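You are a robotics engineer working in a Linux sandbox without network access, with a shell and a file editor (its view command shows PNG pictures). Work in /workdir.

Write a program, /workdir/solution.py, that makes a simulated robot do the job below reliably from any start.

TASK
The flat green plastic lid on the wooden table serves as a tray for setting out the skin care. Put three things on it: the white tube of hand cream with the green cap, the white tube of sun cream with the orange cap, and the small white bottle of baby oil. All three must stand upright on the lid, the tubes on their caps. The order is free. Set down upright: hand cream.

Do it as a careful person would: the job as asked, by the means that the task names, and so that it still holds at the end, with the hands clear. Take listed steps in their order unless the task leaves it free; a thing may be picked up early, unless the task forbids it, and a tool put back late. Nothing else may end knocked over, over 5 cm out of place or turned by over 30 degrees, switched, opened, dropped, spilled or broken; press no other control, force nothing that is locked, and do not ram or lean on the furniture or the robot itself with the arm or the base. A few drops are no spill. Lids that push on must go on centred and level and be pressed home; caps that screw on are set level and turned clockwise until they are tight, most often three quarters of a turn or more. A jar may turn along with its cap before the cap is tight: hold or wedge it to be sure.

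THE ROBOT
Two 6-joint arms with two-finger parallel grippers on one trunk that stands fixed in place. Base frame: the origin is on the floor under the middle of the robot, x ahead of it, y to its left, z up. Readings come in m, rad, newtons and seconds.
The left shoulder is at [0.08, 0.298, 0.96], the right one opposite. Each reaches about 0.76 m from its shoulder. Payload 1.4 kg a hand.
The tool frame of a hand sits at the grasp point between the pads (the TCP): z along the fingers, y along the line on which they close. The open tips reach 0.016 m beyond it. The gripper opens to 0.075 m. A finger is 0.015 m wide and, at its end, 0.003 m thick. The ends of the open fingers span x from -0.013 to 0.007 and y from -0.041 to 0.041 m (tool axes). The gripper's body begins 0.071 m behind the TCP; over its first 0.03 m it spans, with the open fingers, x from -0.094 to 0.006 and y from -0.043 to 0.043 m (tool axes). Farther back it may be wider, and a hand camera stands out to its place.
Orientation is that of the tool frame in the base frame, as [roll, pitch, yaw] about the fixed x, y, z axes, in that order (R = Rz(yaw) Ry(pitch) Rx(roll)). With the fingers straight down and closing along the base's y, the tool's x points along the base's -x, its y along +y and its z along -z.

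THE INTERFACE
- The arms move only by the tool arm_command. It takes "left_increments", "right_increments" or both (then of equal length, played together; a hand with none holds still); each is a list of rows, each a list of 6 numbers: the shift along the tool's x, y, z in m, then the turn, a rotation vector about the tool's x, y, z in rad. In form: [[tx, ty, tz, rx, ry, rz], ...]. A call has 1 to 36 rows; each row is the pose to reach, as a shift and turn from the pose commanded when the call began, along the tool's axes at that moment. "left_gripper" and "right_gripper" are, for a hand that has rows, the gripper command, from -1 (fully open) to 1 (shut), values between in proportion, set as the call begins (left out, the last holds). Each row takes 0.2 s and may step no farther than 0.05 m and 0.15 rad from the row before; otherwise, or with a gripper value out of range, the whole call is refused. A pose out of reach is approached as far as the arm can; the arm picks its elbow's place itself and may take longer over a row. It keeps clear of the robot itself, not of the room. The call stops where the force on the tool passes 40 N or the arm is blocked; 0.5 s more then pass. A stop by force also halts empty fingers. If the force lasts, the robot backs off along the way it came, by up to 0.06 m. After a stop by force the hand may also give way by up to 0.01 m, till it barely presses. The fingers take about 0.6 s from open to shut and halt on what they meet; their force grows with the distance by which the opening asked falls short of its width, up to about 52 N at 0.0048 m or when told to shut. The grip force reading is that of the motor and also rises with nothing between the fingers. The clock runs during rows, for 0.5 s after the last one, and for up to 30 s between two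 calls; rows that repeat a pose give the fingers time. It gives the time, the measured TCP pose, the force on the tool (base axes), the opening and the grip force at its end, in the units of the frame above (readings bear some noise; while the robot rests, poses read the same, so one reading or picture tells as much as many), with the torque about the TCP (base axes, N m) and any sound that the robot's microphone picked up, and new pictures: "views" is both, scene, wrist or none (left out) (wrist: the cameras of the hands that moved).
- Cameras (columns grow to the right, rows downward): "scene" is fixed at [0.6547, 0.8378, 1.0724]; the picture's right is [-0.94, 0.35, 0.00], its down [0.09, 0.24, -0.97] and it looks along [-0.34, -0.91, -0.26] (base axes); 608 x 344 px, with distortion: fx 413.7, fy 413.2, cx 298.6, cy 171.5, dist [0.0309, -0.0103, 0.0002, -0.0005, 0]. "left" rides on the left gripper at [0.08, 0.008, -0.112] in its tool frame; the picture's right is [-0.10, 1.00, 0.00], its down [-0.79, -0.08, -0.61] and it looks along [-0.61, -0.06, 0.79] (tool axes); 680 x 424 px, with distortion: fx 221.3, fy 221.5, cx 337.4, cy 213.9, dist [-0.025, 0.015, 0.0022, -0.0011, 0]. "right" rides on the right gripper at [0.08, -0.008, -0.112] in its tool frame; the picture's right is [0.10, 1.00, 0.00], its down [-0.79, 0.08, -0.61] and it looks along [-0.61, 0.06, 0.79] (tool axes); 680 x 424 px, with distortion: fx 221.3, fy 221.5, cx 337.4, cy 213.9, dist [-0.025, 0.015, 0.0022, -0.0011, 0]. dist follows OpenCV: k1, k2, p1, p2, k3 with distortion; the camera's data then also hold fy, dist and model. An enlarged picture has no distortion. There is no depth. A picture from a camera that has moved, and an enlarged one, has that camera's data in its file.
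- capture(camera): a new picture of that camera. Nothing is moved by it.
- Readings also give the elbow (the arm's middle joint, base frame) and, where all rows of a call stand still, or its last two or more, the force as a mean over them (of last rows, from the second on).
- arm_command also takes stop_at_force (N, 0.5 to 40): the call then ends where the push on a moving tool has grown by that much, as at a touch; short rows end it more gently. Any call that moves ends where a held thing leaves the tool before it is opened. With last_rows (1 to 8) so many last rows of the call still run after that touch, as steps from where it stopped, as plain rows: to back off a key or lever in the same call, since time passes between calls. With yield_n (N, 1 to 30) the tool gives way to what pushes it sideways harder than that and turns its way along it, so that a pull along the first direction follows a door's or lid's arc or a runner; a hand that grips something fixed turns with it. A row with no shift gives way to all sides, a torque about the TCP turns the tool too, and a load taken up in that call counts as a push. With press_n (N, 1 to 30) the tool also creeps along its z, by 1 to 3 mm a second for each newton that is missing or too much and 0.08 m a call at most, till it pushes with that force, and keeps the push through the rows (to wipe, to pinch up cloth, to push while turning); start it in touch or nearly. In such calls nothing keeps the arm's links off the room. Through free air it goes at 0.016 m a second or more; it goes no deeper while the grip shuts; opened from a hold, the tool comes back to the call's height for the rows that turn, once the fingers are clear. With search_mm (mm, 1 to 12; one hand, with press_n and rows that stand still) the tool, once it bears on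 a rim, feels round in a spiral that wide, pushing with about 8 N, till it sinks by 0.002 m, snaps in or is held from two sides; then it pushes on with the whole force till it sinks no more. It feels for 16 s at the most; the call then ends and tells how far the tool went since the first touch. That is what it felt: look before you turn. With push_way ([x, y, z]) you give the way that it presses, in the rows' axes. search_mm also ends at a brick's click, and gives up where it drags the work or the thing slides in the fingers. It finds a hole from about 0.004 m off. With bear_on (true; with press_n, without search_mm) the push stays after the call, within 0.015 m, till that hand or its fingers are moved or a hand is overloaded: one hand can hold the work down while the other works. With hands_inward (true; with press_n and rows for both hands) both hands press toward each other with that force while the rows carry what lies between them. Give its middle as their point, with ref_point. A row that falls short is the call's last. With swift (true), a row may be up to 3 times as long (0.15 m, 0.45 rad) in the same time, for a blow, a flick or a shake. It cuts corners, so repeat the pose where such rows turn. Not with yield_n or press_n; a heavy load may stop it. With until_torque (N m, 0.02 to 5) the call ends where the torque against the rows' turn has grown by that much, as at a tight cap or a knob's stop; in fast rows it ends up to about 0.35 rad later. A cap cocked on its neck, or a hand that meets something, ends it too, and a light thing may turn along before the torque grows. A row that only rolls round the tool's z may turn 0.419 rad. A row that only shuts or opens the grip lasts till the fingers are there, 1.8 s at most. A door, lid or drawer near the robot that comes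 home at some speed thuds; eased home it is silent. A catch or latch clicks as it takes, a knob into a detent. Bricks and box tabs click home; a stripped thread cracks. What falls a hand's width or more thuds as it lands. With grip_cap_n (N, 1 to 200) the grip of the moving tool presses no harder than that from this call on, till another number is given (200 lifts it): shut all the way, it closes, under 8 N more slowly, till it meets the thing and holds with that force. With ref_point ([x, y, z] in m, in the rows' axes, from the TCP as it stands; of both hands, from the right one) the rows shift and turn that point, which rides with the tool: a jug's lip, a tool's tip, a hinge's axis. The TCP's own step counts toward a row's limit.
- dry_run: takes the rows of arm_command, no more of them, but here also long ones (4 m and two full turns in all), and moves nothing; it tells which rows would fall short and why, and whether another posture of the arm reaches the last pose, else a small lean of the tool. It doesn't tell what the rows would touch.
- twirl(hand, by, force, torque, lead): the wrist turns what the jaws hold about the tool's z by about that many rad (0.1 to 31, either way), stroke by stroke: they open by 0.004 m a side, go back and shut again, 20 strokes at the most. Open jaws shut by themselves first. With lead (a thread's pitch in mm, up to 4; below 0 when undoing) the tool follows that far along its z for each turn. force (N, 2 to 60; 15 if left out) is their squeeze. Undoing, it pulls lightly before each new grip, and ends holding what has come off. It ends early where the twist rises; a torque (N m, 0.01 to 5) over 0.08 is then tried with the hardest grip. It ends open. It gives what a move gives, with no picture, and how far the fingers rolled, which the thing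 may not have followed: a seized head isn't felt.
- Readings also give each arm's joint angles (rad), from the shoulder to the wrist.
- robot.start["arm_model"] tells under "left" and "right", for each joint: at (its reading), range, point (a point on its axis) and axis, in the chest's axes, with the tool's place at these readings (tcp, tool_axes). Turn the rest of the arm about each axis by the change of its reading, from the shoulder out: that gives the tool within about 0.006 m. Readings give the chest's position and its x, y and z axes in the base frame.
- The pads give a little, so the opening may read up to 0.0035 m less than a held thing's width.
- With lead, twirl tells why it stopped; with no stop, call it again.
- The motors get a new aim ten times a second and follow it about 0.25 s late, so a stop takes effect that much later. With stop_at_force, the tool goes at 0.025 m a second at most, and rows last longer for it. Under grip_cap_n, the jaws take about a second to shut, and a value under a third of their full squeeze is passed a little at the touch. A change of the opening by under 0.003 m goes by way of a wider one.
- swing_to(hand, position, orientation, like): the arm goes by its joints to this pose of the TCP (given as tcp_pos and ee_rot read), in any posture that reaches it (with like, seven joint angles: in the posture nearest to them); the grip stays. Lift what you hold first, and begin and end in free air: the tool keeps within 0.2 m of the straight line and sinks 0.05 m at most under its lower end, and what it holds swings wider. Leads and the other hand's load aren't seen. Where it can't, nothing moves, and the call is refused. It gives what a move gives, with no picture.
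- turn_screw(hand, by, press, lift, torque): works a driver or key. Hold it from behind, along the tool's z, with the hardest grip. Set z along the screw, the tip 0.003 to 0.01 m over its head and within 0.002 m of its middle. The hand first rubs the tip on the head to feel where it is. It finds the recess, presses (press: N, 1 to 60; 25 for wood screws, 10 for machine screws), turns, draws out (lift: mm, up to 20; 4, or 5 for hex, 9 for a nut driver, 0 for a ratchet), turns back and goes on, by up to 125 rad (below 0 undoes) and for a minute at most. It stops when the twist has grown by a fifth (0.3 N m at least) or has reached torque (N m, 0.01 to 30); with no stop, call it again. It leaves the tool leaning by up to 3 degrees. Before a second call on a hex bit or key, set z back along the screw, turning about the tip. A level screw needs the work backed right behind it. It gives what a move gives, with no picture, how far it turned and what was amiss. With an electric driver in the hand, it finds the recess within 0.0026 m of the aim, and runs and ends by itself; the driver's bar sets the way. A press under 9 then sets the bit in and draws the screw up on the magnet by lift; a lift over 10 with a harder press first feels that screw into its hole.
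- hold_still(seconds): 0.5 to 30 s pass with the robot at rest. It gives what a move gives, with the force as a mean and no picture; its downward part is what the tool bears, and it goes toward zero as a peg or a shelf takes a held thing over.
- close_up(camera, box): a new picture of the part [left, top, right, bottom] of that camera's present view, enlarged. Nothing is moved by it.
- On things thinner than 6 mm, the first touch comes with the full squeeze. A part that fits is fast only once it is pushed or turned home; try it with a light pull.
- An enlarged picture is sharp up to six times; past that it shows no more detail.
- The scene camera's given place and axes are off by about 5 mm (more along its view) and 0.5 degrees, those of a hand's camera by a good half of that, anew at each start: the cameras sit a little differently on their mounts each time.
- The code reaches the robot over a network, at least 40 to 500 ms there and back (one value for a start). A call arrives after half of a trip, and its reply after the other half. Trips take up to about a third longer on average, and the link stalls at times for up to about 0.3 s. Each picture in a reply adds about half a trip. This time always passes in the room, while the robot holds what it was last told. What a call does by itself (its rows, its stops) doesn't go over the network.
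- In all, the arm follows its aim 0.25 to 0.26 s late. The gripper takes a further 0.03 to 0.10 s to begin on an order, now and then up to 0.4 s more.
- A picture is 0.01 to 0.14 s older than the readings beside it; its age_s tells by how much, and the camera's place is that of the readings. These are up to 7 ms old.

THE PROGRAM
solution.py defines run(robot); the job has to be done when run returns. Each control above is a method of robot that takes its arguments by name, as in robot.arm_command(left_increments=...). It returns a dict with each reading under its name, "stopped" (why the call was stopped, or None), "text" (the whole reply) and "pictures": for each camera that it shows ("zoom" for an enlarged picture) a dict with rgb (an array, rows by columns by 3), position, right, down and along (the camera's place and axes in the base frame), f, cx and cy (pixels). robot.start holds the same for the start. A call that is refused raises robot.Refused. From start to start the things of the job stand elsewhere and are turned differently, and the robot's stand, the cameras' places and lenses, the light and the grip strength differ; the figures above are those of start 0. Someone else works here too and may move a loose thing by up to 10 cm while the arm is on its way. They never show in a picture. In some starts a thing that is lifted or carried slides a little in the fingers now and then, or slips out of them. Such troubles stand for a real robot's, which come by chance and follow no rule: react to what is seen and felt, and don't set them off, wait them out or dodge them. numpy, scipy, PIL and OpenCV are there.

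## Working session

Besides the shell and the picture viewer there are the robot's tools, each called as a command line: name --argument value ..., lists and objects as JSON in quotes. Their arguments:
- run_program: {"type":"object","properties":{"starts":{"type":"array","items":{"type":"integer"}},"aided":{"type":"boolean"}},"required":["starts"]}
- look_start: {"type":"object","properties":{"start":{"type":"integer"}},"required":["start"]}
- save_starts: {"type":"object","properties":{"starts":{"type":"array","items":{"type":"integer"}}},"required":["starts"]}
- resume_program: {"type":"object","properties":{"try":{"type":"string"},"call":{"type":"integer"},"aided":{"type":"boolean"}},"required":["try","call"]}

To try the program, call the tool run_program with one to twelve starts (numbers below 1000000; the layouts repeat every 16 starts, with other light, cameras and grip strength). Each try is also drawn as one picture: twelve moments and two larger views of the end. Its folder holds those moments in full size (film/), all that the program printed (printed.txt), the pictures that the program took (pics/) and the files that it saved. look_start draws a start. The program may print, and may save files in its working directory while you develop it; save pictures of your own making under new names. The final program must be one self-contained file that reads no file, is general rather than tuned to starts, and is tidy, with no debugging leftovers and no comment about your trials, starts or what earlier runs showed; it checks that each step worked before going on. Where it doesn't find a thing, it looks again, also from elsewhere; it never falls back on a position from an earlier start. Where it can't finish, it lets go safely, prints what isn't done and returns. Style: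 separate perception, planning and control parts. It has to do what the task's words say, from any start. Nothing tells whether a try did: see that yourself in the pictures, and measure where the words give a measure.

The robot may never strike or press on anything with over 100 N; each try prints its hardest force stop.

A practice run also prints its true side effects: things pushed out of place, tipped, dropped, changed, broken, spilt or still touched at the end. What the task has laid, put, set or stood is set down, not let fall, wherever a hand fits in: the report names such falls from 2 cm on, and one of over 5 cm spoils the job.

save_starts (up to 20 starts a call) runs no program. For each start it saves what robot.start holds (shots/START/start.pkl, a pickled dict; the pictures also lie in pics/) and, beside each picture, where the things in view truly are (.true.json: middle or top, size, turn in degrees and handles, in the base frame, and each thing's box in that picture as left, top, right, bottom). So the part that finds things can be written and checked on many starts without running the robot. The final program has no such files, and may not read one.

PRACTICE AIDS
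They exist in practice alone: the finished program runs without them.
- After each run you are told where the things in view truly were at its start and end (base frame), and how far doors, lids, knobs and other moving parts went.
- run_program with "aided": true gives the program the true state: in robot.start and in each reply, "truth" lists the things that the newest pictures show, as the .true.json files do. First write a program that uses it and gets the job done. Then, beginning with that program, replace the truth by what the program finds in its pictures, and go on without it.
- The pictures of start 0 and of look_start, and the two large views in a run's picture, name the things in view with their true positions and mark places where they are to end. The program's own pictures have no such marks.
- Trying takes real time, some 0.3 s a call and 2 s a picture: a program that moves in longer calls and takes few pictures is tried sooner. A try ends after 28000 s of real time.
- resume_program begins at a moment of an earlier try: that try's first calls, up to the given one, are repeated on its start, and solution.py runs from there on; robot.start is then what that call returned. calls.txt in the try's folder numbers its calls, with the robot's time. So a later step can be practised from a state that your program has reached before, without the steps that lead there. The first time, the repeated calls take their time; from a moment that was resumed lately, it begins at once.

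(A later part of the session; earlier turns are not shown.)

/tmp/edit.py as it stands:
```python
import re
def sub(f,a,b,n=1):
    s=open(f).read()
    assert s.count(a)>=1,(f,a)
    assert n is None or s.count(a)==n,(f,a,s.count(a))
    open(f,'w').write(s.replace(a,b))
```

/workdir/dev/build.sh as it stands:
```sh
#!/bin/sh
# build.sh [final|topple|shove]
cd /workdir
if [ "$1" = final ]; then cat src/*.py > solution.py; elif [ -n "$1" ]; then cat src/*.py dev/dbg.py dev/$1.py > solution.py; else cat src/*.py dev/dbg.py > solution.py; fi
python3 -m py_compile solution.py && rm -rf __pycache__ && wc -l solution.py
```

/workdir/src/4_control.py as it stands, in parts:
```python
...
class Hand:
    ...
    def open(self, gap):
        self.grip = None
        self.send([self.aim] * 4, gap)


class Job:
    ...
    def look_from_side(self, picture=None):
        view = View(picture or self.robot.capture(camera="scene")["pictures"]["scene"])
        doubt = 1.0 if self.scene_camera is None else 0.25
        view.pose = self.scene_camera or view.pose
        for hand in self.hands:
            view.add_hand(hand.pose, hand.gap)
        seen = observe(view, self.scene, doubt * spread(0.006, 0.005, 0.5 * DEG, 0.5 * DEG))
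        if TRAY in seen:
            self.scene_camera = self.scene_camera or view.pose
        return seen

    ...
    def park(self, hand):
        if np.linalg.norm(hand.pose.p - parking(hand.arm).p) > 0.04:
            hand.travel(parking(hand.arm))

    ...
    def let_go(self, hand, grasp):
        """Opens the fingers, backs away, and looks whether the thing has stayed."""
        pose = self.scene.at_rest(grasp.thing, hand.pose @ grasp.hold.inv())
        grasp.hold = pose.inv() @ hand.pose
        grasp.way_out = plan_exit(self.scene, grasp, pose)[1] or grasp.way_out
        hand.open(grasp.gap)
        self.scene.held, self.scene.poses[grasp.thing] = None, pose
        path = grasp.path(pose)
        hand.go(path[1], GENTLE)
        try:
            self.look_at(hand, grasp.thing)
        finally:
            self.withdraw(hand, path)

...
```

```bash
cd /workdir; cat src/2_perception.py
```

```text
# ======================================================================================
# Perception
# ======================================================================================

# Hue (degrees in the plane of log R/G and log B/G), its half width and the least saturation.
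COLOURS = {"teal": (181, 19, 0.16), "green": (221, 20, 0.25), "tray": (254, 15, 0.2), "orange": (298, 24, 0.33)}
FIXED, FAR = 1e-5, 5.0
FAINT_EDGE = 0.12                                           # relative contrast
GONE, STILL_THERE, FOUND, FOUND_LYING, SURE = 0.35, 0.5, 0.68, 0.77, 0.85    # qualities of a match
FINE_GRAIN = 0.0015                                         # metres to a pixel in a near view
YAWS = np.arange(0, 180, 5) * DEG                           # ways in which a tube may face
WORK_AREA = np.array([0.58, 0.05, TABLE_Z]), (0.3, 0.5)     # its middle and half sizes


def spread(xy, z, tilt, yaw):
    """How far a pose may be off: standard deviations of its shift and turn."""
    return np.array([xy, xy, z, tilt, tilt, yaw])


def sample(image, pixels):
    flat = pixels.reshape(len(pixels), -1, 2).astype(np.float32, copy=False)
    values = cv2.remap(image, flat, None, cv2.INTER_LINEAR, borderMode=cv2.BORDER_REPLICATE)
    return values.reshape(pixels.shape[:-1] + image.shape[2:])


def edge_field(tone):
    """Narrow lines on the picture's edges, which hold cosine and sine of twice the direction across them."""
    right, down = (cv2.Sobel(tone, -1, k, 1 - k, scale=0.25) / (tone[..., :1] + 10) for k in (1, 0))
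    field = cv2.merge([dot(right, right) - dot(down, down), 2 * dot(right, down)])
    power, across = np.linalg.norm(field, axis=-1), level_way(heading(field) / 2)[..., :2]
    pixels = np.dstack(np.indices(power.shape, np.float32)[::-1])
    crest = (power >= sample(power, pixels + across)) & (power >= sample(power, pixels - across))
    return 3 * cv2.GaussianBlur(field * (crest / (power + FAINT_EDGE ** 2))[..., None], (0, 0), 1.2)


class View:
    """An undistorted picture with its colour and edge maps; `pose` is the best guess of the camera's.

    A cover is a map of the level range beyond which each pixel hides what lies behind it.
    """

    def __init__(self, picture):
        rgb = np.ascontiguousarray(picture["rgb"])
        self.f, self.centre = picture["f"], np.array([picture["cx"], picture["cy"]])
        self.size = rgb.shape[1::-1]
        axes = np.c_[picture["right"], picture["down"], picture["along"]]
        self.pose = Pose(picture["position"], Rotation.from_matrix(axes).as_matrix())
        lens = np.array([[self.f, 0, picture["cx"]], [0, picture.get("fy", self.f), picture["cy"]], [0, 0, 1]])
        ideal = lens.copy()
        ideal[1, 1] = self.f
        source = cv2.initUndistortRectifyMap(lens, np.array(picture.get("dist", np.zeros(5))), None, ideal,
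                                             self.size, cv2.CV_32FC2)[0]
        rgb = cv2.remap(rgb, source, None, cv2.INTER_CUBIC, borderMode=cv2.BORDER_REPLICATE)
        self.cover = FAR * ((source > 2) & (source < np.array(self.size) - 3)).all(-1).astype(np.float32)
        self.cover[[0, -1]] = self.cover[:, [0, -1]] = 0

        self.rgb = cv2.GaussianBlur(rgb.astype(np.float32), (0, 0), 0.7)
        red, green, blue = cv2.split(self.rgb)
        self.tone = cv2.merge([(red + green + blue) / 3, 3 * (red - green), 3 * (blue - green)])
        self.edges = edge_field(self.tone)
        u, v = np.log((red + 10) / (green + 10)), np.log((blue + 10) / (green + 10))
        hue, saturation = np.arctan2(v, u) / DEG, np.hypot(u, v)
        self.colour = {name: (ramp(np.abs(wrap(hue - middle, 360)), half + 4, half - 4)
                              * ramp(saturation, 0.75 * least, 1.25 * least)).astype(np.float32)
                       for name, (middle, half, least) in COLOURS.items()}

    def pixels_of(self, local):
        return self.centre + self.f * local[..., :2] / np.maximum(local[..., 2:], 0.005)

    def project(self, points):
        return self.pixels_of(self.pose.inv() @ points)

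    def project_shifted(self, points, shifts):
        """The pixels of the points for each of the shifts."""
        return self.pixels_of((self.pose.inv() @ points).astype(np.float32) + (shifts @ self.pose.R).astype(np.float32)[:, None])

    def range_to(self, pose):
        return np.linalg.norm((pose.place - self.pose.p)[:2])

    def grain(self, pose):
        """Metres to a pixel at that place."""
        return np.linalg.norm(pose.place - self.pose.p) / self.f

    def with_body(self, cover, rings, beyond):
        """The cover with a body added that is given by rings of points."""
        mask = np.zeros(self.size[::-1], np.uint8)
        local = self.pose.inv() @ rings
        pixels, ahead = (np.clip(self.pixels_of(local), -4000, 4000) * 8).astype(np.int32), local[..., 2] > 0.005
        for i in range(len(rings) - 1):
            slab = pixels[i:i + 2][ahead[i:i + 2]]
            if len(slab) > 2:
                cv2.fillConvexPoly(mask, cv2.convexHull(slab), 1, shift=3)
        return np.where(cv2.dilate(mask, np.ones((7, 7))), np.minimum(cover, np.float32(beyond)), cover)

    def add_hand(self, hand, gap):
        for rings, depth in ((finger_rings(-1, gap), 0.025), (finger_rings(1, gap), 0.025), (palm_rings(), -0.15)):
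            self.cover = self.with_body(self.cover, hand @ rings, self.range_to(Pose(hand.p)) + depth)

    def cover_with(self, placed):
        cover = self.cover
        for thing, pose in placed:
            cover = self.with_body(cover, pose @ thing.coarse_rings, self.range_to(pose) - 0.02)
        return cover


# ---- fitting outlines to edges

def outline(view, shape, pose):
    """The shape's outline, evenly thinned: its points (own frame), pixels and outward directions."""
    points, normals = shape.rim(pose.inv() @ view.pose.p)
    pixels = view.project(pose @ points)
    _, keep = np.unique(np.floor(pixels / 3) @ [1, 1e5], return_index=True)
    keep = keep[(view.pose.inv() @ pose @ points[keep])[:, 2] > 0.03]
    return points[keep], pixels[keep], unit((normals[keep] @ pose.R.T @ view.pose.R)[:, :2])


def find_edges(view, pixels, outward, width, of_tray):
    """For each outline pixel: the offset of the likeliest edge across it, and a weight."""
    steps = np.arange(-2 * width - 3, 2 * width + 3.01, 0.5)
    lines = pixels[:, None] + steps[:, None] * outward[:, None]
    sideways = outward[:, None, ::-1] * [1, -1]
    tone = sum(sample(view.tone, lines + k * sideways) for k in (-1.5, 0, 1.5)) / 3
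    change = (tone[:, 4:] - tone[:, :-4]) / (tone[:, 2:-2, :1] + 10)
    # The tray's edge counts only by its loss of green.
    strength = 0.8 * np.maximum(change[..., 1] + change[..., 2], 0) if of_tray else np.linalg.norm(change, axis=-1)
    steps = steps[3:-3]
    before, here, after = strength[:, :-2], strength[:, 1:-1], strength[:, 2:]
    weight = ((here >= before) & (here > after)) * here ** 2 / (here ** 2 + FAINT_EDGE ** 2)
    likely = weight * (here / (here.max(1, keepdims=True) + 1e-6)) ** 0.3 / (1 + (steps / width) ** 2)
    best = np.arange(len(pixels)), likely.argmax(1)
    peak = 0.25 * (before - after)[best] / np.minimum((before + after - 2 * here)[best], -1e-6)
    return steps[best[1]] + np.clip(peak, -0.5, 0.5), weight[best]


@dataclass
class Body:
    """A shape to be fitted: its first pose, how far it may lie from the expected one, and what hides it."""
    shape: Shape
    pose: Pose
    spread: np.ndarray
    cover: np.ndarray
    expected: Pose = None
    support: float = 0.0    # after the fit: share of its visible outline that lies on an edge,
    seen: float = 0.0       # and share of its outline that is visible


def fit_outlines(view, bodies, widths, camera_spread=np.full(6, FIXED), expected=None):
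    """Moves the bodies and the view's camera until the outlines lie on edges, sought within ever fewer pixels."""
    movers = [view] + bodies
    priors = [expected or view.pose] + [body.expected or body.pose for body in bodies]
    scale = np.concatenate([camera_spread] + [body.spread for body in bodies])
    for width in widths:
        rows, offsets, weights = [np.zeros((0, len(scale)))], [[]], [[]]
        for k, body in enumerate(bodies, 1):
            points, pixels, outward = outline(view, body.shape, body.pose)
            depth = FAR - 0.1 if body.shape is TRAY else view.range_to(body.pose)
            visible = sample(body.cover, pixels) > depth if len(points) else np.zeros(1, bool)
            body.support, body.seen = 0.0, visible.mean()
            if visible.sum() < 5:
                continue
            points, outward = body.pose @ points[visible], outward[visible]
            offset, weight = find_edges(view, pixels[visible], outward, width, body.shape is TRAY)
            body.support = (weight * ramp(np.abs(offset), 2.5, 1.0)).mean()
            local = view.pose.inv() @ points
            pull = np.c_[outward, -dot(outward, local[:, :2]) / local[:, 2]] * view.f / local[:, 2:] @ view.pose.R.T
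            row = np.zeros((len(points), len(scale)))
            row[:, :6] = -np.c_[pull, np.cross(points - view.pose.p, pull)]
            row[:, 6 * k:6 * k + 6] = np.c_[pull, np.cross(points - body.pose.p, pull)]
            rows.append(row), offsets.append(offset), weights.append(weight)
        rows, offsets, weights = np.vstack(rows) * scale, np.concatenate(offsets), np.concatenate(weights)
        drift = np.concatenate([mover.pose.minus(prior) for mover, prior in zip(movers, priors)]) / scale
        step = np.zeros(len(scale))
        for _ in range(4):
            robust = weights / (1 + ((offsets - rows @ step) / (0.7 * width)) ** 2) ** 2 / (1 + 0.5 * width) ** 2
            step = np.linalg.solve(rows.T @ (rows * robust[:, None]) + np.eye(len(scale)),
                                   rows.T @ (robust * offsets) - drift)
        for mover, nudge in zip(movers, (step * scale).reshape(-1, 6)):
            mover.pose = mover.pose.nudged(nudge)


# ---- the tray

def search_tray(view, cover):
    """A rough pose of the tray anywhere on the table, from the view laid flat."""
    cell, span = 0.008, 0.24
    cells = grid((0.52, cell), (0.88, cell), (0, 1)).reshape(131, 221, 3) + WORK_AREA[0] + TRAY_THICK * UP
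    pixels = view.project(cells)
    evidence = (2 * sample(view.colour["tray"], pixels) - 1) * (sample(cover, pixels) > FAR - 0.1)
    patch = grid((span, cell), (span, cell))
    best = (TRAY_HALF.prod() / cell ** 2, None)
    for yaw in np.arange(-90, 90, 4) * DEG:
        outside = (np.abs(patch @ turn(UP * yaw)[:2, :2]) - TRAY_HALF).max(1)
        kernel = np.where(outside < 0, 1.0, -1.0 * (outside < 0.024)).reshape(61, 61)
        score = cv2.filter2D(evidence.astype(np.float32), -1, kernel, borderType=cv2.BORDER_CONSTANT)
        if score.max() > best[0]:
            best = (score.max(), standing(cells[np.unravel_index(score.argmax(), score.shape)], yaw))
    return best[1]


def aim_at_tray(view, tray, cover, doubt):
    """Turns the view's camera, by up to thrice the doubt, till the tray's colour lies just inside its outline."""
    points, _, outward = outline(view, TRAY, tray)
    if len(points) < 10:
        return
    turns = grid(*[(3 * doubt, step * DEG) for step in (0.75, 0.75, 2.0)])
    pixels, outward, green = view.pixels_of((view.pose.inv() @ tray @ points[::3]) @ turn(turns)), outward[::3], view.colour["tray"]
    step = sum(sample(green, pixels - k * outward) - sample(green, pixels + k * outward) for k in (2, 5)) / 2
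    score = (step * (sample(cover, pixels) > FAR - 0.1)).mean(1) - 0.004 * dot(turns, turns) / doubt ** 2
    view.pose = view.pose @ Pose(R=turn(turns[score.argmax()]))


def locate_camera(view, scene, camera_spread):
    """Fits the view's camera to the tray, or else the tray anew. Tells whether the tray is seen."""
    expected, cover = view.pose, view.cover_with(scene.poses.items())
    widths = (10, 7, 5, 3, 2, 1.5, 1.5)
    anchored, best = expected, 0.0
    if scene.tray is not None:
        aim_at_tray(view, scene.tray, cover, camera_spread[3])
        tray = Body(TRAY, scene.tray, np.full(6, FIXED), cover)
        fit_outlines(view, [tray], widths, camera_spread, expected)
        if np.linalg.norm(view.pose.minus(expected) / camera_spread) < 4.5 and tray.seen > 0.12 and tray.support > 0.45:
            anchored, best = view.pose, tray.support
    if best < 0.7:
        view.pose = expected
        guess = search_tray(view, cover)
        if guess is not None:
            tray = Body(TRAY, guess, spread(0.03, FIXED, FIXED, 8 * DEG), cover)
            fit_outlines(view, [tray], (14,) + widths, camera_spread, expected)
            if tray.seen > 0.3 and tray.support > max(0.5, best + 0.15):
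                scene.tray = tray.pose
                return True
    view.pose = anchored
    return bool(best > 0)


# ---- the things

@dataclass
class Sighting:
    """A thing fitted to a view: the quality of the match, and the shares that show colour and are in sight."""
    quality: float
    pose: Pose = None
    colour: float = 0.0
    seen: float = 0.0


def best_of(sightings):
    return max(sightings, key=lambda sighting: sighting.quality, default=Sighting(0.0))


def colour_match(view, thing, pose, shifts, cover):
    """For each shift of the pose: how well the thing's colour fills its band, but no lower, and a tube's crimp."""
    def share(points):
        pixels = view.project_shifted(pose @ points, shifts)
        visible = sample(cover, pixels) > view.range_to(pose)
        return (sample(view.colour[thing.colour], pixels) * visible).sum(1) / (visible.sum(1) + 0.5)

    front = thing.radius * level_way(heading(pose.inv() @ view.pose.p) + np.linspace(-1, 1, 6))
    band = share(np.concatenate([front + z * UP for z in thing.band])) - share(front + (thing.band[0] - 0.012) * UP)
    crimp = np.linspace([-0.028, 0, 0], [0.028, 0, 0], 8) + (thing.height - 0.002) * UP
    return 0.8 * band + 0.4 * share(crimp) if thing.is_tube else band


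def rough_match(view, thing, pose, shifts, cover):
    """How well the thing, at each shift of the pose, matches by outline and by colour."""
    points, _, outward = outline(view, thing.shape, pose)
    if len(points) < 10:
        return np.zeros(len(shifts))
    few = slice(None, None, len(points) // 50 + 1)
    pixels = view.project_shifted(pose @ points[few], shifts)
    across = level_way(2 * heading(outward[few]))[:, :2].astype(np.float32)
    match = np.clip(np.einsum("spk,pk->sp", sample(view.edges, pixels), across), -0.2, 1)
    visible = sample(cover, pixels) > view.range_to(pose)
    return np.where(visible, match, 0.25).mean(1) + 0.25 * colour_match(view, thing, pose, shifts, cover)


def yaw_votes(view, thing, pose, cover):
    """How well a tube that stands there matches with each of the yaws."""
    shifts = grid((0.001, 0.001)) * view.pose.R[:, 0]
    return np.array([rough_match(view, thing, standing(pose.p, yaw, pose.p[2]), shifts, cover).max() for yaw in YAWS])


def confirm(view, thing, pose, pose_spread, cover):
    """Fits the thing from that pose on."""
    body = Body(thing.shape, pose, pose_spread, cover)
    fit_outlines(view, [body], (3, 2, 2, 1.5, 1.5))
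    colour = colour_match(view, thing, body.pose, np.zeros((1, 3)), cover)[0]
    quality = body.support + 0.25 * colour - 0.3 * (1 - body.seen)
    return Sighting(quality * (body.seen > 0.45), body.pose, colour, body.seen)


def search_thing(view, scene, thing, cover, area, yaws, posture, slack, lift=0.0):
    """Sightings of the thing's best matches in an area of the table, given by its middle and half sizes."""
    (middle, half), lies = area, posture != UPRIGHT
    tile = min(half[0], 0.05)
    guesses = []
    for place in middle + grid((half[0] - tile, 2 * tile), (half[1] - tile, 2 * tile), (0, 1)):
        corners = view.project(place + grid((tile, tile), (tile, tile), (0, 1)) + (not lies) * 0.06 * UP)
        if (sample(cover, corners) < view.range_to(Pose(place)) - tile).all():
            continue
        step = np.clip(2.2 * view.grain(Pose(place)), 0.0018, 0.006)
        shifts = grid((tile, step), (tile, step), (lift, 1.5 * step))
        shifts[:, 2] += scene.floor(place + shifts) - scene.floor(place)
        for yaw in yaws:
            pose = scene.resting(thing, place, yaw, posture)
            score = rough_match(view, thing, pose, shifts, cover)
            guesses.append((score.max(), pose.shifted(shifts[score.argmax()])))
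    guesses.sort(key=lambda guess: -guess[0])
    return [confirm(view, thing, scene.at_rest(thing, pose) if lies else pose, slack, cover)
            for score, pose in guesses[:10 if lies else 3] if score > 0.3]


def find_thing(view, scene, thing, camera_spread):
    """Looks for the thing where it was, and then round about. Gives the sightings for both."""
    known, cover = scene.poses.get(thing), view.cover_with(scene.others(thing))
    search = partial(search_thing, view, scene, thing, cover)
    slack = spread(0.006, camera_spread[2], camera_spread[3], 12 * DEG if thing.is_tube else FIXED)
    lying_slack = spread(0.006, camera_spread[2], max(camera_spread[3], 1.5 * DEG), 5 * DEG)
    yaws = YAWS[::3] if thing.is_tube else [0.0]

    def search_lying(area, yaws, lift=0.0):
        return [sighting for posture in (FLAT, ON_EDGE)[:1 + thing.is_tube]
                for sighting in search(area, yaws, posture, lying_slack, lift)]

    def refine(pose):
        nearby = pose.place, (0.018, 0.018)
        if pose.lies:
            found = best_of(search_lying(nearby, pose.yaw + np.arange(-9, 10, 3) * DEG, camera_spread[2]))
        else:
            found = best_of(search(nearby, yaws, UPRIGHT, slack, camera_spread[2]))
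            if thing.is_tube and found.quality:
                yaw = YAWS[yaw_votes(view, thing, found.pose, cover).argmax()]
                found = best_of([found, confirm(view, thing, standing(found.pose.p, yaw, found.pose.p[2]), slack, cover)])
        kept = confirm(view, thing, pose, lying_slack if pose.lies else slack, cover)
        return kept if kept.quality + 0.04 > found.quality else found

    there = Sighting(0.0) if known is None else refine(known)
    if there.quality > FOUND and (there.quality > SURE or known.lies or thing not in scene.upset):
        return there, Sighting(0.0)
    area = WORK_AREA if known is None else (known.place, (0.15, 0.15))
    found = search(area, yaws[::3], UPRIGHT, slack)
    if thing in scene.upset:
        found += search_lying(area, np.arange(0, 360, 8) * DEG)
    elsewhere = best_of(sighting for sighting in found if sighting.colour > 0.3 or not thing.is_tube)
    return there, refine(scene.at_rest(thing, elsewhere.pose)) if elsewhere.quality > STILL_THERE else Sighting(0.0)


def remember(view, scene, thing, body):
    """Takes over the fitted place unless a much nearer view has told it. A tube's yaw is voted on by all views."""
    grain = view.grain(body.pose) / max(body.seen, 0.1) ** 2
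    if grain < 2 * scene.grain.get(thing, np.inf):
        scene.poses[thing], scene.grain[thing] = scene.at_rest(thing, body.pose), grain
        scene.widen_table(body.pose.place)
    if thing.is_tube and not body.pose.lies:
        scene.votes[thing] = 0.85 * scene.votes.get(thing, 0) + yaw_votes(view, thing, body.pose, body.cover)
        scene.poses[thing] = scene.resting(thing, scene.poses[thing].p, YAWS[scene.votes[thing].argmax()], UPRIGHT)


def observe(view, scene, camera_spread):
    """Updates the scene from the view, and the view's pose from the scene. Gives what is seen."""
    expected = view.pose
    tray_seen = locate_camera(view, scene, camera_spread)
    if scene.tray is None:
        return []
    sighted, bodies = scene.with_poses({}), {}
    for thing in THINGS:
        if thing is scene.held:
            continue
        known = scene.poses.get(thing)
        there, elsewhere = find_thing(view, sighted, thing, spread(0, 0.002, 0.6 * DEG, 0) if tray_seen else camera_spread)
        bar = FOUND_LYING if elsewhere.quality and elsewhere.pose.lies else FOUND
        better = elsewhere.quality > max(bar, there.quality + 0.2) and elsewhere.seen > (0.55 if known is None else 0.8)
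        if better and (there.quality < STILL_THERE or view.grain(elsewhere.pose) < FINE_GRAIN):
            there = elsewhere
        elif there.quality < STILL_THERE:
            if there.seen > 0.8 and there.quality < GONE and view.grain(known) < FINE_GRAIN:
                scene.miss(thing)
            continue
        rest = sighted.poses[thing] = scene.at_rest(thing, there.pose)
        moved = np.inf if known is None or known.posture != rest.posture else np.linalg.norm((rest.place - known.place)[:2])
        stayed = moved < 0.02
        if stayed and there.seen < 0.7 and moved > 0.008:
            continue    # too little of it is seen to overrule what is known
        if not stayed:
            scene.forget(thing)
        bodies[thing] = Body(thing.shape, there.pose, spread(0.005 if stayed else 0.02, FIXED, FIXED, 15 * DEG),
                             view.cover_with(sighted.others(thing)),
                             scene.resting(thing, known.place, rest.yaw, rest.posture) if stayed else rest)
    if tray_seen:
        bodies[TRAY] = Body(TRAY, scene.tray, np.full(6, FIXED), view.cover_with(sighted.poses.items()))
    fit_outlines(view, list(bodies.values()), (3, 2, 2, 1.5), camera_spread, expected)
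    for thing in bodies.keys() - {TRAY}:
        remember(view, scene, thing, bodies[thing])
    return list(bodies)


def find_held(view, thing, hand, hold):
    """The thing in the hand. It may have slid or swung from where it was: with the hand at `hold` in its frame."""
    slack = spread(0.002, 0.003, 1.2 * DEG, 3 * DEG if thing.is_tube else FIXED)
    shifts = grid((0.012, 0.002), (0.003, 0.0015), (0.027, 0.0015)) - [0, 0, 0.021]
    shifts = shifts @ turn(UP * azimuth_of(hand)).T
    best = confirm(view, thing, hand @ hold.inv(), slack, view.cover)
    bar = best.quality + 0.02
    for swing in np.array([0, -6, 6, -12, 12, -18, 18]) * DEG:
        handicap = 0.07 * (swing != 0) + 0.3 * abs(swing)
        if bar + handicap < 1.1:
            pose = hand @ Pose(R=turn([0, swing, 0])) @ hold.inv()
            pose = pose.shifted(shifts[rough_match(view, thing, pose, shifts, view.cover).argmax()])
            found = confirm(view, thing, pose, slack, view.cover)
            if found.quality - handicap > bar:
                best, bar = found, found.quality - handicap
    return best


def finger_offset(view, hand, gap):
    """How far, along the tool's y, the open fingers lie from where the camera's data put them."""
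    shifts = grid((0.008, 0.00025)) * hand.R[:, 1]
    score = np.zeros(len(shifts))
    for side in (-1, 1):
        rings = finger_rings(side, gap)[:4]
        for corner, outward in ((0, -side), (2, side)):
            edge = hand @ np.linspace(rings[:-1, corner], rings[1:, corner], 6).reshape(-1, 3)
            inside, outside = (sample(view.tone, view.project_shifted(edge + k * outward * hand.R[:, 1], shifts))[..., 0]
                               for k in (-0.0015, 0.0015))
            score += ((outside - inside) / (outside + inside + 20)).mean(1)
    return shifts[score.argmax()] @ hand.R[:, 1]
```

```bash
cd /workdir; cat dev/dbg.py dev/topple.py dev/summ.py dev/fs.py; dev/build.sh
```

```text
# ---------------------------------------------------------------- DEV ONLY
import pickle, time, traceback
from copy import deepcopy
_N={'hand cream':'hand cream tube','sun cream':'sun cream tube','baby oil':'baby oil bottle'}
class _Tap:
    def __init__(s,r):
        s.r=r; s.start=r.start; s.Refused=r.Refused; s.n=0; s.t=0; s.truth={}; s.pic=None; s.log=[]; s.note(r.start)
    def note(s,rep):
        s.t=rep.get('t',s.t)
        for t in rep.get('truth') or []:
            o=s.truth.get(t['name'])
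            if o and t['name']!='lid' and (np.linalg.norm(np.subtract(o['centre'],t['centre']))>0.004) and t['name']!=_N.get(getattr(_G.get('job') and _G['job'].scene.held,'name',None)): _log('   TRUTH moved',t['name'],o['centre'],'->',t['centre'],t['yaw'],t['tilt'])
            s.truth[t['name']]=t
        for k,p in (rep.get('pictures') or {}).items(): s.pic=(s.n,k,{a:b for a,b in p.items() if a!='rgb'})
        s.log.append({k:v for k,v in rep.items() if k!='pictures'})
    def __getattr__(s,k):
        def f(**kw):
            s.n+=1
            rep=getattr(s.r,k)(**kw); s.note(rep)
            if rep.get('stopped') or (k=='arm_command' and 'out of reach' in rep['text']) or (k=='dry_run' and 'fall short' in rep['text']): _log('   !!',k,rep.get('stopped'),[l for l in rep['text'].split('\n') if 'reach' in l or 'short' in l])
            if 'sound' in rep.get('text','') or 'heard' in rep.get('text',''): _log('   SOUND',[l for l in rep['text'].split('\n') if 'sound' in l or 'heard' in l])
            return rep
        return f
_G={'looks':[]}
_f=open('log.txt','w')
def _log(*a):
    tap=_G.get('tap'); _f.write((f'{tap.n:3d} {tap.t:6.1f} ' if tap else '')+' '.join(map(str,a))+'\n'); _f.flush()
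_K6=np.r_[[1000]*3,[57.3]*3]
def _v(a,n=0): return '['+' '.join(f'{x:.{n}f}' for x in a)+']'
def _wrap(owner,name,after=None,before=None):
    old=owner[name] if isinstance(owner,dict) else getattr(owner,name)
    def new(*a,**k):
        if before: before(*a,**k)
        out=old(*a,**k)
        if after: after(out,*a,**k)
        return out
    if isinstance(owner,dict): owner[name]=new
    else: setattr(owner,name,new)
def _draw(view,items):
    im=np.clip(view.rgb[:,:,::-1],0,255).astype(np.uint8).copy()
    for shape,pose in items:
        P,uv,n=outline(view,shape,pose)
        if len(P)<2: continue
        off,q=find_edges(view,uv,n,1.5,shape is TRAY)
        for a,c,d in zip(uv,off,q):
            if np.abs(a).max()<3000: cv2.circle(im,(int(round(a[0])),int(round(a[1]))),1,(0,0,255) if abs(c)<1.5 and d>0.3 else (255,0,0),-1)
    return im
def _pp(p): return None if p is None else (p.p,p.R)
def _obs_before(view,scene,cs):
    tap=_G['tap']
    if tap.n==0: tap.pic=(0,'scene',{a:b for a,b in tap.start['pictures']['scene'].items() if a!='rgb'})
    pass; _G['q']={}; _G['p0']=view.pose
    _G['looks'].append(dict(pic=tap.pic,cam=_pp(view.pose),spread=cs,tray=_pp(scene.tray),poses={t.name:_pp(p) for t,p in scene.poses.items()},grain={t.name:g for t,g in scene.grain.items()},upset=[t.name for t in scene.upset],held=getattr(scene.held,'name',None),hold=_G.get('hold'),hands={h.side:(_pp(h.pose),h.gap) for h in _G['job'].hands},truth=deepcopy(tap.truth)))
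def _obs_after(out,view,scene,cs):
    tap=_G['tap']; line=f'look {tap.pic[1]} tray={int(TRAY in out)} d{_v(view.pose.minus(_G["p0"])*_K6)}'
    tt=tap.truth.get('green box lid'); al=Pose()
    if tt and scene.tray is not None: al=standing(tt['centre'],wrap((tt['yaw']+90)*DEG-heading(scene.tray.R[:,0]),np.pi)+heading(scene.tray.R[:,0]))@scene.tray.inv()
    for th in THINGS:
        if th in _G['q'] and (_G['q'][th][0].seen>0.3 or _G['q'][th][1].quality):
            a,b=_G['q'][th]; line+=f' | {th.name[:4]} {a.quality:.2f}/{a.seen:.1f}'+(f'/{b.quality:.2f}' if b.quality else '')
            t=tap.truth.get(_N[th.name])
            if th not in out: line+=' ?'
            if th not in scene.poses: line+=' -'
            elif t:
                p=al@scene.poses[th]; line+=f' e{_v(((p@[0,0,th.height/2])-t["centre"])[:2]*1000)}'+(f'{wrap(heading(p.R[:,0])/DEG-t["yaw"],180):.0f}' if th.is_tube else '')+(f' LIES{p.lean/DEG:.0f}/{t["tilt"]}' if p.lies or t['tilt']>5 else '')
    items=[(t.shape,p) for t,p in scene.poses.items()]+([(TRAY,scene.tray)] if scene.tray is not None else [])
    if _G.get('held'):
        th,s=_G.pop('held'); p=view.pose@_G['p0'].inv()@s.pose; items.append((th.shape,p)); t=tap.truth.get(_N[th.name])
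        hold=s.pose.inv()@_G['hand']
        line+=f' || held q{s.quality:.2f} z{((p@[0,0,th.height/2])[2]-th.height/2-TABLE_Z)*1000:.0f} lean{p.lean/DEG:.1f} hold{_v(hold.p*1000)} t{180-hold.lean/DEG:.0f}'+(f' TRUE z{(t["centre"][2]-th.height/2-TABLE_Z)*1000:.0f} tilt{t["tilt"]}' if t else '')
    _log(line)
    im=_draw(view,items); cv2.putText(im,f'{tap.n}',(5,20),0,0.7,(0,255,255),2); cv2.imwrite(f'fit{tap.n:03d}.jpg',im,[1,88])
def _go_after(out,h,target,speed,*a,**k): _log(f'  go {h.side[0]} {_v(target.p*1000)} az{wrap(azimuth_of(target))/DEG:.0f} t{np.arctan2(-target.R[2,0],-target.R[2,2])/DEG:.0f} miss{_v(h.pose.minus(target)*_K6,1)} bias{_v(h.bias[:3]*1000)} gap{h.gap*1000:.1f}')
_wrap(globals(),'observe',_obs_after,_obs_before)
_wrap(globals(),'find_thing',lambda out,view,scene,thing,*a,**k:_G['q'].__setitem__(thing,out))
_wrap(globals(),'find_held',lambda out,view,thing,hand,hold,*a:(_G.update(held=(thing,out),hand=hand,hold=_pp(hold)), out.quality<STILL_THERE and _log('   held quality',out.quality)))
_wrap(Hand,'go',_go_after)
_wrap(Hand,'shut',lambda out,h:_log(f'  shut -> {h.gap}'))
for _n in ('survey','reach_for','take','carry','set_down','put_aside','let_go'):
    if hasattr(Job,_n): _wrap(Job,_n,before=lambda *a,_n=_n,**k:_log('==',_n,*[g.thing.name+' '+g.arm.side+f' out{g.way_out} gap{g.gap}' for g in a if isinstance(g,Grasp) and _n=='reach_for']))
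_wrap(Job,'__init__',lambda out,j,r:(_G.update(job=j),_log('finger offsets',[h.finger_offsets for h in j.hands])))
_wrap(Setback,'__init__',before=lambda s,*a:_log('SETBACK',*a))
_run=run
def run(robot):
    _G['tap']=tap=_Tap(robot); t0=time.process_time()
    try: _run(tap)
    except Exception: _log(traceback.format_exc()); print('CRASH',traceback.format_exc().splitlines()[-1])
    finally:
        _log('END cpu',time.process_time()-t0,[np.round(np.array(h.finger_offsets)*1000,1).tolist() for h in _G['job'].hands])
        pickle.dump(dict(looks=_G['looks'],log=tap.log),open('looks.pkl','wb'))


# ---------------------------------------------------------------- DEV ONLY: first let one thing fall over near the tray's edge
def _topple(job):
    rng=np.random.default_rng(int(job.robot.start['pictures']['scene']['rgb'].sum())); S=job.scene
    job.look_from_side(job.robot.start['pictures']['scene']); job.survey()
    for _ in range(rng.choice([0,0,1,2])):
        with suppress(Setback): job.move(job.next_grasp())
    th=rng.choice(job.left_to_do()); arms={h.arm:h.pose for h in job.hands}
    g=plan_grasp(S,{th:tray_goal(S,th)},upright_grasps,arms,[]) or job.next_grasp(); hand=job.hand_of(g.arm); th=g.thing; slot=slot_of(S,th)
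    want=-0.1215+rng.choice([-0.07,-0.035,0.0,0.02,0.05])
    def goal(g):
        y,a=grid((0.12,0.02),(40*DEG,20*DEG)).T; P=S.tray@np.c_[np.full(len(y),want),y,0*y]
        spots=standing(P,g.arm.bearing(P)+a-azimuth_of(g.hold),S.floor(P,0.02)); return 12*np.abs(y-slot)+a**2+g.arm.strain(spots@g.hold),spots
    pose=job.reach_for(hand,g)
    try:
        job.take(hand,g,pose); spot=job.carry(hand,g,goal)
        for k in range(300):
            a=rng.uniform(-np.pi,np.pi); d=level_way(a); p=Pose(spot.p+0.013*UP,turn(level_way(a+np.pi/2)*(30 if k<200 else 24)*DEG)@spot.R); H=p@g.hold
            fall=np.linspace(spot.p,spot.p+0.17*d,6)+0.02*UP; B=hand_balls(FULL_GAP)
            if np.isfinite(hand.arm.strain(swept([hand.pose,H,H.shifted(0.1*UP)]))).all() and room(S.others(th),swept([H,H.shifted(0.1*UP)]),B)>0.01 and ((H@B[0])[:,2]-B[1]).min()>TABLE_Z+0.022 and room(S.others(th),Pose(),(fall,0.03))>0.005 and (S.tray.inv()@fall[-1])[0]>-0.27: break
        _log('TIP',th.name,'heading',a/DEG,'from',want,k)
        hand.go(H,GENTLE); hand.open(FULL_GAP); hand.go(H.shifted(0.1*UP),GENTLE); S.held=None; S.miss(th)
    except Setback:
        job.put_aside(hand,g); job.let_go(hand,g)
    _log('TOPPLED',_G['tap'].truth[_N[th.name]])
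_job_run=Job.run
def _run2(job):
    with suppress(Setback): _topple(job)
    job.failures.clear(); job.look_from_side=lambda picture=None:Job.look_from_side(job)
    _job_run(job)
Job.run=_run2
import pickle, numpy as np, json, sys, glob
for s in range(16):
    d=pickle.load(open(f'shots/{s}/start.pkl','rb'))
    th={}
    for c in ['scene','left','right']:
        for t in json.load(open(f'shots/{s}/pics/000_{c}.true.json'))['things']:
            th[t['name']]=t
    p=d['pictures']['scene']
    print(s,'L',d['left_tcp_pos'],'R',d['right_tcp_pos'],'chest',d['chest position'],'cam',p['position'],p['along'],p['f'],p['rgb'].shape, d['pictures']['left']['f'])
    for n,t in th.items():
        if n=='lid': continue
        print('   ',n,t['centre'],t.get('size'),t.get('yaw'),t.get('tilt'),t.get('foot_top_z'))
# fs.py RUN cols scale [raw] [crop=x0,y0,x1,y1] n n n  -> dev/z.png
import sys, cv2, glob
sys.path.insert(0,'/workdir/dev')
from sheet import sheet
run,cols,scale=sys.argv[1],int(sys.argv[2]),float(sys.argv[3]); ims=[]; crop=None; raw=False
for a in sys.argv[4:]:
    if a=='raw': raw=True; continue
    if a=='fit': raw=False; continue
    if a.startswith('crop='): crop=list(map(int,a[5:].split(','))); continue
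    if a.startswith('runs'): run=a; continue
    for f in (sorted(glob.glob(f'{run}/pics/{int(a):03d}_*.png')) if raw else [f'{run}/fit{int(a):03d}.jpg']):
        im=cv2.imread(f)
        if im is None: print('missing',f); continue
        if crop: im=im[crop[1]:crop[3],crop[0]:crop[2]].copy()
        if scale>1: im=cv2.resize(im,None,fx=scale,fy=scale,interpolation=cv2.INTER_CUBIC)
        if crop or raw: cv2.putText(im,a,(5,20),0,0.7,(0,255,255),2)
        ims.append(im)
sheet(ims,cols,'/workdir/dev/z.png',min(scale,1))
1603 solution.py
```

```bash
cd /workdir; python3 - <<'E'
exec(open('/tmp/edit.py').read())
f='src/4_control.py'
sub(f,'''        for hand in self.hands:
            self.park(hand)


def run''','''        for hand in self.hands:
            with suppress(Setback):
                self.park(hand)


def run''')
sub(f,'''        hand.open(grasp.gap)
        self.scene.held, self.scene.poses[grasp.thing] = None, pose
''','''        self.scene.held, self.scene.poses[grasp.thing] = None, pose
        hand.open(grasp.gap)
''')
E
dev/build.sh
```

```text
1604 solution.py
```

run_program --starts '[36,37,38,39,40,41,42,43,44,45,46,47]' --aided true

```text
start 36: the program ran to its end; ended at 190 s after 98 calls; force stops 0; side effects: none; picture: runs/016_start36/film.png
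truly, at the start (base frame, m): hand cream tube middle [0.455, -0.144, 0.822], turned -153.0 degrees; green box lid middle [0.604, 0.07, 0.759], turned -90.0 degrees; sun cream tube middle [0.393, -0.046, 0.822], turned 75.0 degrees; baby oil bottle middle [0.392, 0.04, 0.818], turned -130.0 degrees; lid middle [0.392, 0.04, 0.879], turned -130.0 degrees
truly, at the end (base frame, m): hand cream tube middle [0.61, -0.03, 0.835], turned -159.0 degrees; green box lid middle [0.604, 0.07, 0.759], turned -90.0 degrees; sun cream tube middle [0.558, 0.075, 0.835], turned 43.0 degrees; baby oil bottle middle [0.602, 0.176, 0.832], turned -90.0 degrees; lid middle [0.602, 0.176, 0.893], turned -90.0 degrees
truly, parts that move: clamp light button slides from 0 (shut) to 3 (open) mm: -0 at the start, -0 to -0 on the way, -0 at the end

start 37: the program ran to its end; ended at 181 s after 98 calls; force stops 0; side effects: none; picture: runs/016_start37/film.png
truly, at the start (base frame, m): hand cream tube middle [0.39, -0.255, 0.822], turned -24.0 degrees; green box lid middle [0.65, -0.071, 0.759], turned -90.0 degrees; sun cream tube middle [0.432, -0.164, 0.822], turned 15.0 degrees; baby oil bottle middle [0.414, 0.021, 0.818], turned -71.0 degrees; lid middle [0.414, 0.021, 0.879], turned -71.0 degrees
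truly, at the end (base frame, m): hand cream tube middle [0.634, -0.175, 0.835], turned 7.0 degrees; green box lid middle [0.65, -0.071, 0.759], turned -90.0 degrees; sun cream tube middle [0.61, -0.067, 0.835], turned 24.0 degrees; baby oil bottle middle [0.605, 0.035, 0.832], turned -58.0 degrees
truly, parts that move: clamp light button slides from 0 (shut) to 3 (open) mm: -0 at the start, -0 to -0 on the way, -0 at the end

start 38: the program ran to its end; ended at 189 s after 102 calls; force stops 0; side effects: none; picture: runs/016_start38/film.png
truly, at the start (base frame, m): hand cream tube middle [0.386, -0.015, 0.822], turned 66.0 degrees; green box lid middle [0.6, 0.232, 0.759], turned -90.0 degrees; sun cream tube middle [0.422, 0.136, 0.822], turned 76.0 degrees; baby oil bottle middle [0.406, 0.411, 0.818], turned -108.0 degrees; lid middle [0.406, 0.411, 0.879], turned -108.0 degrees; clamp light button middle [0.253, 0.623, 0.846], slid to -0.0 (shut 0.0, open 0.003)
truly, at the end (base frame, m): hand cream tube middle [0.581, 0.127, 0.835], turned 171.0 degrees; green box lid middle [0.6, 0.232, 0.759], turned -90.0 degrees; sun cream tube middle [0.603, 0.232, 0.835], turned -174.0 degrees; baby oil bottle middle [0.598, 0.336, 0.832], turned -122.0 degrees; lid middle [0.598, 0.336, 0.893], turned -122.0 degrees
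truly, parts that move: clamp light button slides from 0 (shut) to 3 (open) mm: -0 at the start, -0 to -0 on the way, -0 at the end
Trying again: the hand cream or its neighbours aren't as they were.

start 39: the program ran to its end; ended at 206 s after 98 calls; force stops 0; side effects: none; picture: runs/016_start39/film.png
truly, at the start (base frame, m): hand cream tube middle [0.476, -0.141, 0.822], turned 150.0 degrees; green box lid middle [0.65, 0.027, 0.759], turned -90.0 degrees; sun cream tube middle [0.43, 0.017, 0.822], turned -147.0 degrees; baby oil bottle middle [0.473, 0.105, 0.818], turned 14.0 degrees; lid middle [0.473, 0.105, 0.879], turned 14.0 degrees
truly, at the end (base frame, m): hand cream tube middle [0.627, -0.081, 0.835], turned -165.0 degrees; green box lid middle [0.65, 0.027, 0.759], turned -90.0 degrees; sun cream tube middle [0.614, 0.021, 0.835], turned 159.0 degrees; baby oil bottle middle [0.648, 0.133, 0.832], turned 60.0 degrees
truly, parts that move: clamp light button slides from 0 (shut) to 3 (open) mm: -0 at the start, -0 to -0 on the way, -0 at the end

start 40: the program ran to its end; ended at 191 s after 98 calls; force stops 0; side effects: none; picture: runs/016_start40/film.png
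truly, at the start (base frame, m): hand cream tube middle [0.504, -0.143, 0.822], turned 2.0 degrees; green box lid middle [0.712, 0.12, 0.759], turned -90.0 degrees; sun cream tube middle [0.436, 0.134, 0.822], turned 90.0 degrees; baby oil bottle middle [0.405, 0.215, 0.818], turned -178.0 degrees; lid middle [0.405, 0.215, 0.879], turned -178.0 degrees
truly, at the end (base frame, m): hand cream tube middle [0.645, 0.018, 0.835], turned 27.0 degrees; green box lid middle [0.712, 0.12, 0.759], turned -90.0 degrees; sun cream tube middle [0.65, 0.117, 0.835], turned 157.0 degrees; baby oil bottle middle [0.667, 0.225, 0.832], turned -161.0 degrees; lid middle [0.667, 0.225, 0.893], turned -161.0 degrees

start 41: the program ran to its end; ended at 192 s after 99 calls; force stops 0; side effects: none; picture: runs/016_start41/film.png
truly, at the start (base frame, m): hand cream tube middle [0.413, -0.227, 0.822], turned 27.0 degrees; green box lid middle [0.65, -0.023, 0.759], turned -90.0 degrees; sun cream tube middle [0.394, -0.064, 0.822], turned -116.0 degrees; baby oil bottle middle [0.406, 0.051, 0.818], turned -3.0 degrees; lid middle [0.406, 0.051, 0.879], turned -3.0 degrees
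truly, at the end (base frame, m): hand cream tube middle [0.646, -0.128, 0.835], turned 20.0 degrees; green box lid middle [0.65, -0.023, 0.759], turned -90.0 degrees; sun cream tube middle [0.614, -0.019, 0.835], turned -155.0 degrees; baby oil bottle middle [0.612, 0.08, 0.832], turned 12.0 degrees
truly, parts that move: clamp light button slides from 0 (shut) to 3 (open) mm: -0 at the start, -0 to -0 on the way, -0 at the end

start 42: the program ran to its end; ended at 206 s after 97 calls; force stops 0; side effects: none; picture: runs/016_start42/film.png
truly, at the start (base frame, m): hand cream tube middle [0.456, -0.26, 0.822], turned -60.0 degrees; green box lid middle [0.6, 0.02, 0.759], turned -90.0 degrees; sun cream tube middle [0.413, 0.003, 0.822], turned -178.0 degrees; baby oil bottle middle [0.393, 0.104, 0.818], turned -17.0 degrees; lid middle [0.393, 0.104, 0.879], turned -17.0 degrees
truly, at the end (base frame, m): hand cream tube middle [0.583, -0.077, 0.835], turned 39.0 degrees; green box lid middle [0.6, 0.02, 0.759], turned -90.0 degrees; sun cream tube middle [0.563, 0.013, 0.835], turned 155.0 degrees; baby oil bottle middle [0.603, 0.126, 0.832], turned -4.0 degrees; lid middle [0.603, 0.126, 0.893], turned -4.0 degrees
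truly, parts that move: clamp light button slides from 0 (shut) to 3 (open) mm: -0 at the start, -0 to -0 on the way, -0 at the end

start 43: the program ran to its end; ended at 258 s after 126 calls; force stops 0; side effects: none; picture: runs/016_start43/film.png
truly, at the start (base frame, m): hand cream tube middle [0.549, -0.281, 0.822], turned -66.0 degrees; green box lid middle [0.7, 0.051, 0.759], turned -90.0 degrees; sun cream tube middle [0.478, -0.026, 0.822], turned 179.0 degrees; baby oil bottle middle [0.462, 0.056, 0.818], turned 79.0 degrees; lid middle [0.462, 0.056, 0.879], turned 79.0 degrees
truly, at the end (base frame, m): hand cream tube middle [0.64, -0.049, 0.835], turned 19.0 degrees; green box lid middle [0.7, 0.051, 0.759], turned -90.0 degrees; sun cream tube middle [0.64, 0.046, 0.835], turned 163.0 degrees; baby oil bottle middle [0.663, 0.156, 0.832], turned 110.0 degrees
truly, parts that move: clamp light button slides from 0 (shut) to 3 (open) mm: -0 at the start, -0 to -0 on the way, -0 at the end
Trying again: what the right hand holds has slid in its fingers.

start 44: the program ran to its end; ended at 168 s after 101 calls; force stops 0; side effects: none; picture: runs/016_start44/film.png
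truly, at the start (base frame, m): hand cream tube middle [0.507, -0.125, 0.822], turned 118.0 degrees; green box lid middle [0.691, 0.12, 0.759], turned -90.0 degrees; sun cream tube middle [0.504, 0.052, 0.822], turned 7.0 degrees; baby oil bottle middle [0.489, 0.3, 0.818], turned 76.0 degrees; lid middle [0.489, 0.3, 0.879], turned 76.0 degrees
truly, at the end (base frame, m): hand cream tube middle [0.63, 0.011, 0.835], turned 147.0 degrees; green box lid middle [0.691, 0.12, 0.759], turned -90.0 degrees; sun cream tube middle [0.654, 0.117, 0.835], turned -13.0 degrees; baby oil bottle middle [0.673, 0.224, 0.832], turned 69.0 degrees; lid middle [0.673, 0.224, 0.893], turned 69.0 degrees

start 45: the program ran to its end; ended at 168 s after 102 calls; force stops 0; side effects: none; picture: runs/016_start45/film.png
truly, at the start (base frame, m): hand cream tube middle [0.461, -0.151, 0.822], turned -38.0 degrees; green box lid middle [0.65, 0.098, 0.759], turned -90.0 degrees; sun cream tube middle [0.477, -0.014, 0.822], turned 116.0 degrees; baby oil bottle middle [0.458, 0.098, 0.818], turned -6.0 degrees; lid middle [0.458, 0.098, 0.879], turned -6.0 degrees; clamp light button middle [0.303, 0.523, 0.846], slid to -0.0 (shut 0.0, open 0.003)
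truly, at the end (base frame, m): hand cream tube middle [0.583, -0.008, 0.835], turned -32.0 degrees; green box lid middle [0.65, 0.098, 0.759], turned -90.0 degrees; sun cream tube middle [0.608, 0.095, 0.835], turned 162.0 degrees; baby oil bottle middle [0.655, 0.202, 0.832], turned 23.0 degrees; lid middle [0.655, 0.202, 0.893], turned 23.0 degrees
truly, parts that move: clamp light button slides from 0 (shut) to 3 (open) mm: -0 at the start, -0 to -0 on the way, -0 at the end

start 46: the program ran to its end; ended at 193 s after 95 calls; force stops 0; side effects: none; picture: runs/016_start46/film.png
truly, at the start (base frame, m): hand cream tube middle [0.46, -0.147, 0.822], turned -5.0 degrees; green box lid middle [0.65, 0.02, 0.759], turned -90.0 degrees; sun cream tube middle [0.443, 0.036, 0.822], turned 49.0 degrees; baby oil bottle middle [0.448, 0.163, 0.818], turned 154.0 degrees; lid middle [0.448, 0.163, 0.879], turned 154.0 degrees
truly, at the end (base frame, m): hand cream tube middle [0.636, -0.082, 0.835], turned 16.0 degrees; green box lid middle [0.65, 0.02, 0.759], turned -90.0 degrees; sun cream tube middle [0.613, 0.024, 0.835], turned 29.0 degrees; baby oil bottle middle [0.657, 0.125, 0.832], turned 157.0 degrees
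truly, parts that move: clamp light button slides from 0 (shut) to 3 (open) mm: -0 at the start, -0 to -0 on the way, -0 at the end

start 47: the program ran to its end; ended at 342 s after 166 calls; force stops 0; side effects: none; picture: runs/016_start47/film.png
truly, at the start (base frame, m): hand cream tube middle [0.46, -0.052, 0.822], turned 82.0 degrees; green box lid middle [0.65, 0.108, 0.759], turned -90.0 degrees; sun cream tube middle [0.425, 0.032, 0.822], turned -143.0 degrees; baby oil bottle middle [0.435, 0.205, 0.818], turned 69.0 degrees; lid middle [0.435, 0.205, 0.879], turned 69.0 degrees; clamp light button middle [0.303, 0.573, 0.846], slid to -0.0 (shut 0.0, open 0.003)
truly, at the end (base frame, m): hand cream tube middle [0.608, 0.006, 0.835], turned 37.0 degrees; green box lid middle [0.65, 0.108, 0.759], turned -90.0 degrees; sun cream tube middle [0.645, 0.099, 0.835], turned 170.0 degrees; baby oil bottle middle [0.649, 0.214, 0.832], turned 90.0 degrees; lid middle [0.649, 0.214, 0.893], turned 90.0 degrees
truly, parts that move: clamp light button slides from 0 (shut) to 3 (open) mm: -0 at the start, -0 to -0 on the way, -0 at the end
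Trying again: the left hand fell short: stopped in row 3 (left hand): the held thing left the tool; the commanded pose is now the measured one.
Trying again: the sun cream isn't seen where it should be.
Trying again: what the left hand holds has slid in its fingers.
```

```bash
cd /workdir; grep -n -B8 -A6 "SETBACK" runs/016_start38/log.txt | cut -c1-230; echo; grep -n "TRUTH moved" runs/016_*/log.txt | cut -c1-200
```

```text
54- 59  108.6   go l [607 228 850] az13 t35 miss[2.3 0.8 7.5 0.0 -1.0 -0.1] bias[3 -1 3] gap21.7
55- 59  108.6 == let_go
56- 61  113.5   go l [560 217 908] az13 t36 miss[0.9 -0.2 -0.1 -0.1 -0.1 0.2] bias[2 -1 3] gap68.1
57- 62  113.5 look left tray=1 d[1 1 0 -0 -0 0] | sun  0.94/1.0 e[-2 1]4 | baby 0.97/1.0 e[-1 -0]
58- 63  116.2   go l [545 214 951] az13 t35 miss[2.0 -1.3 1.0 0.1 -0.6 0.1] bias[1 0 2] gap68.1
59- 63  116.2 == reach_for hand cream left out(0.05, 0.05) gap0.068
60- 65  122.2   go l [410 47 950] az-108 t35 miss[1.6 0.8 2.2 0.2 -0.3 -0.0] bias[0 -0 1] gap68.1
61- 66  122.2 look left tray=0 d[0 3 4 -1 -2 -0] | hand 0.73/1.0 e[-31 -3]9
62: 66  122.2 SETBACK the hand cream or its neighbours aren't as they were
63- 66  122.2 == reach_for hand cream left out(0.05, 0.05) gap0.068
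64- 68  125.5   go l [369 44 950] az-98 t35 miss[-0.9 0.6 -0.1 -0.3 -0.2 -0.1] bias[1 -1 1] gap68.1
65- 69  125.5 look left tray=0 d[-3 -2 -0 -0 1 -1] | hand 0.91/1.0 e[-30 -2]9
66- 70  128.6   go l [369 30 895] az-98 t35 miss[-0.3 -0.7 0.0 0.0 -0.1 0.0] bias[1 -0 1] gap68.1
67- 71  128.6 look left tray=0 d[-6 -5 -6 -0 -2 -1] | hand 0.94/1.0 e[-26 1]9
68- 72  132.5   go l [365 -16 845] az-98 t35 miss[1.2 0.3 1.7 0.3 -0.1 0.1] bias[0 -0 0] gap68.1

runs/016_start38/log.txt:33: 32   60.2    TRUTH moved baby oil bottle [0.605, 0.336, 0.833] -> [0.598, 0.336, 0.832] -122.0 0
runs/016_start38/log.txt:85: 93  169.3    TRUTH moved hand cream tube [0.575, 0.129, 0.837] -> [0.581, 0.127, 0.835] 171.0 0
runs/016_start47/log.txt:114:104  198.9    TRUTH moved sun cream tube [0.441, 0.023, 0.824] -> [0.414, 0.023, 0.824] -156.0 10
runs/016_start47/log.txt:115:105  202.3    TRUTH moved sun cream tube [0.414, 0.023, 0.824] -> [0.426, 0.017, 0.822] -158.0 0
```

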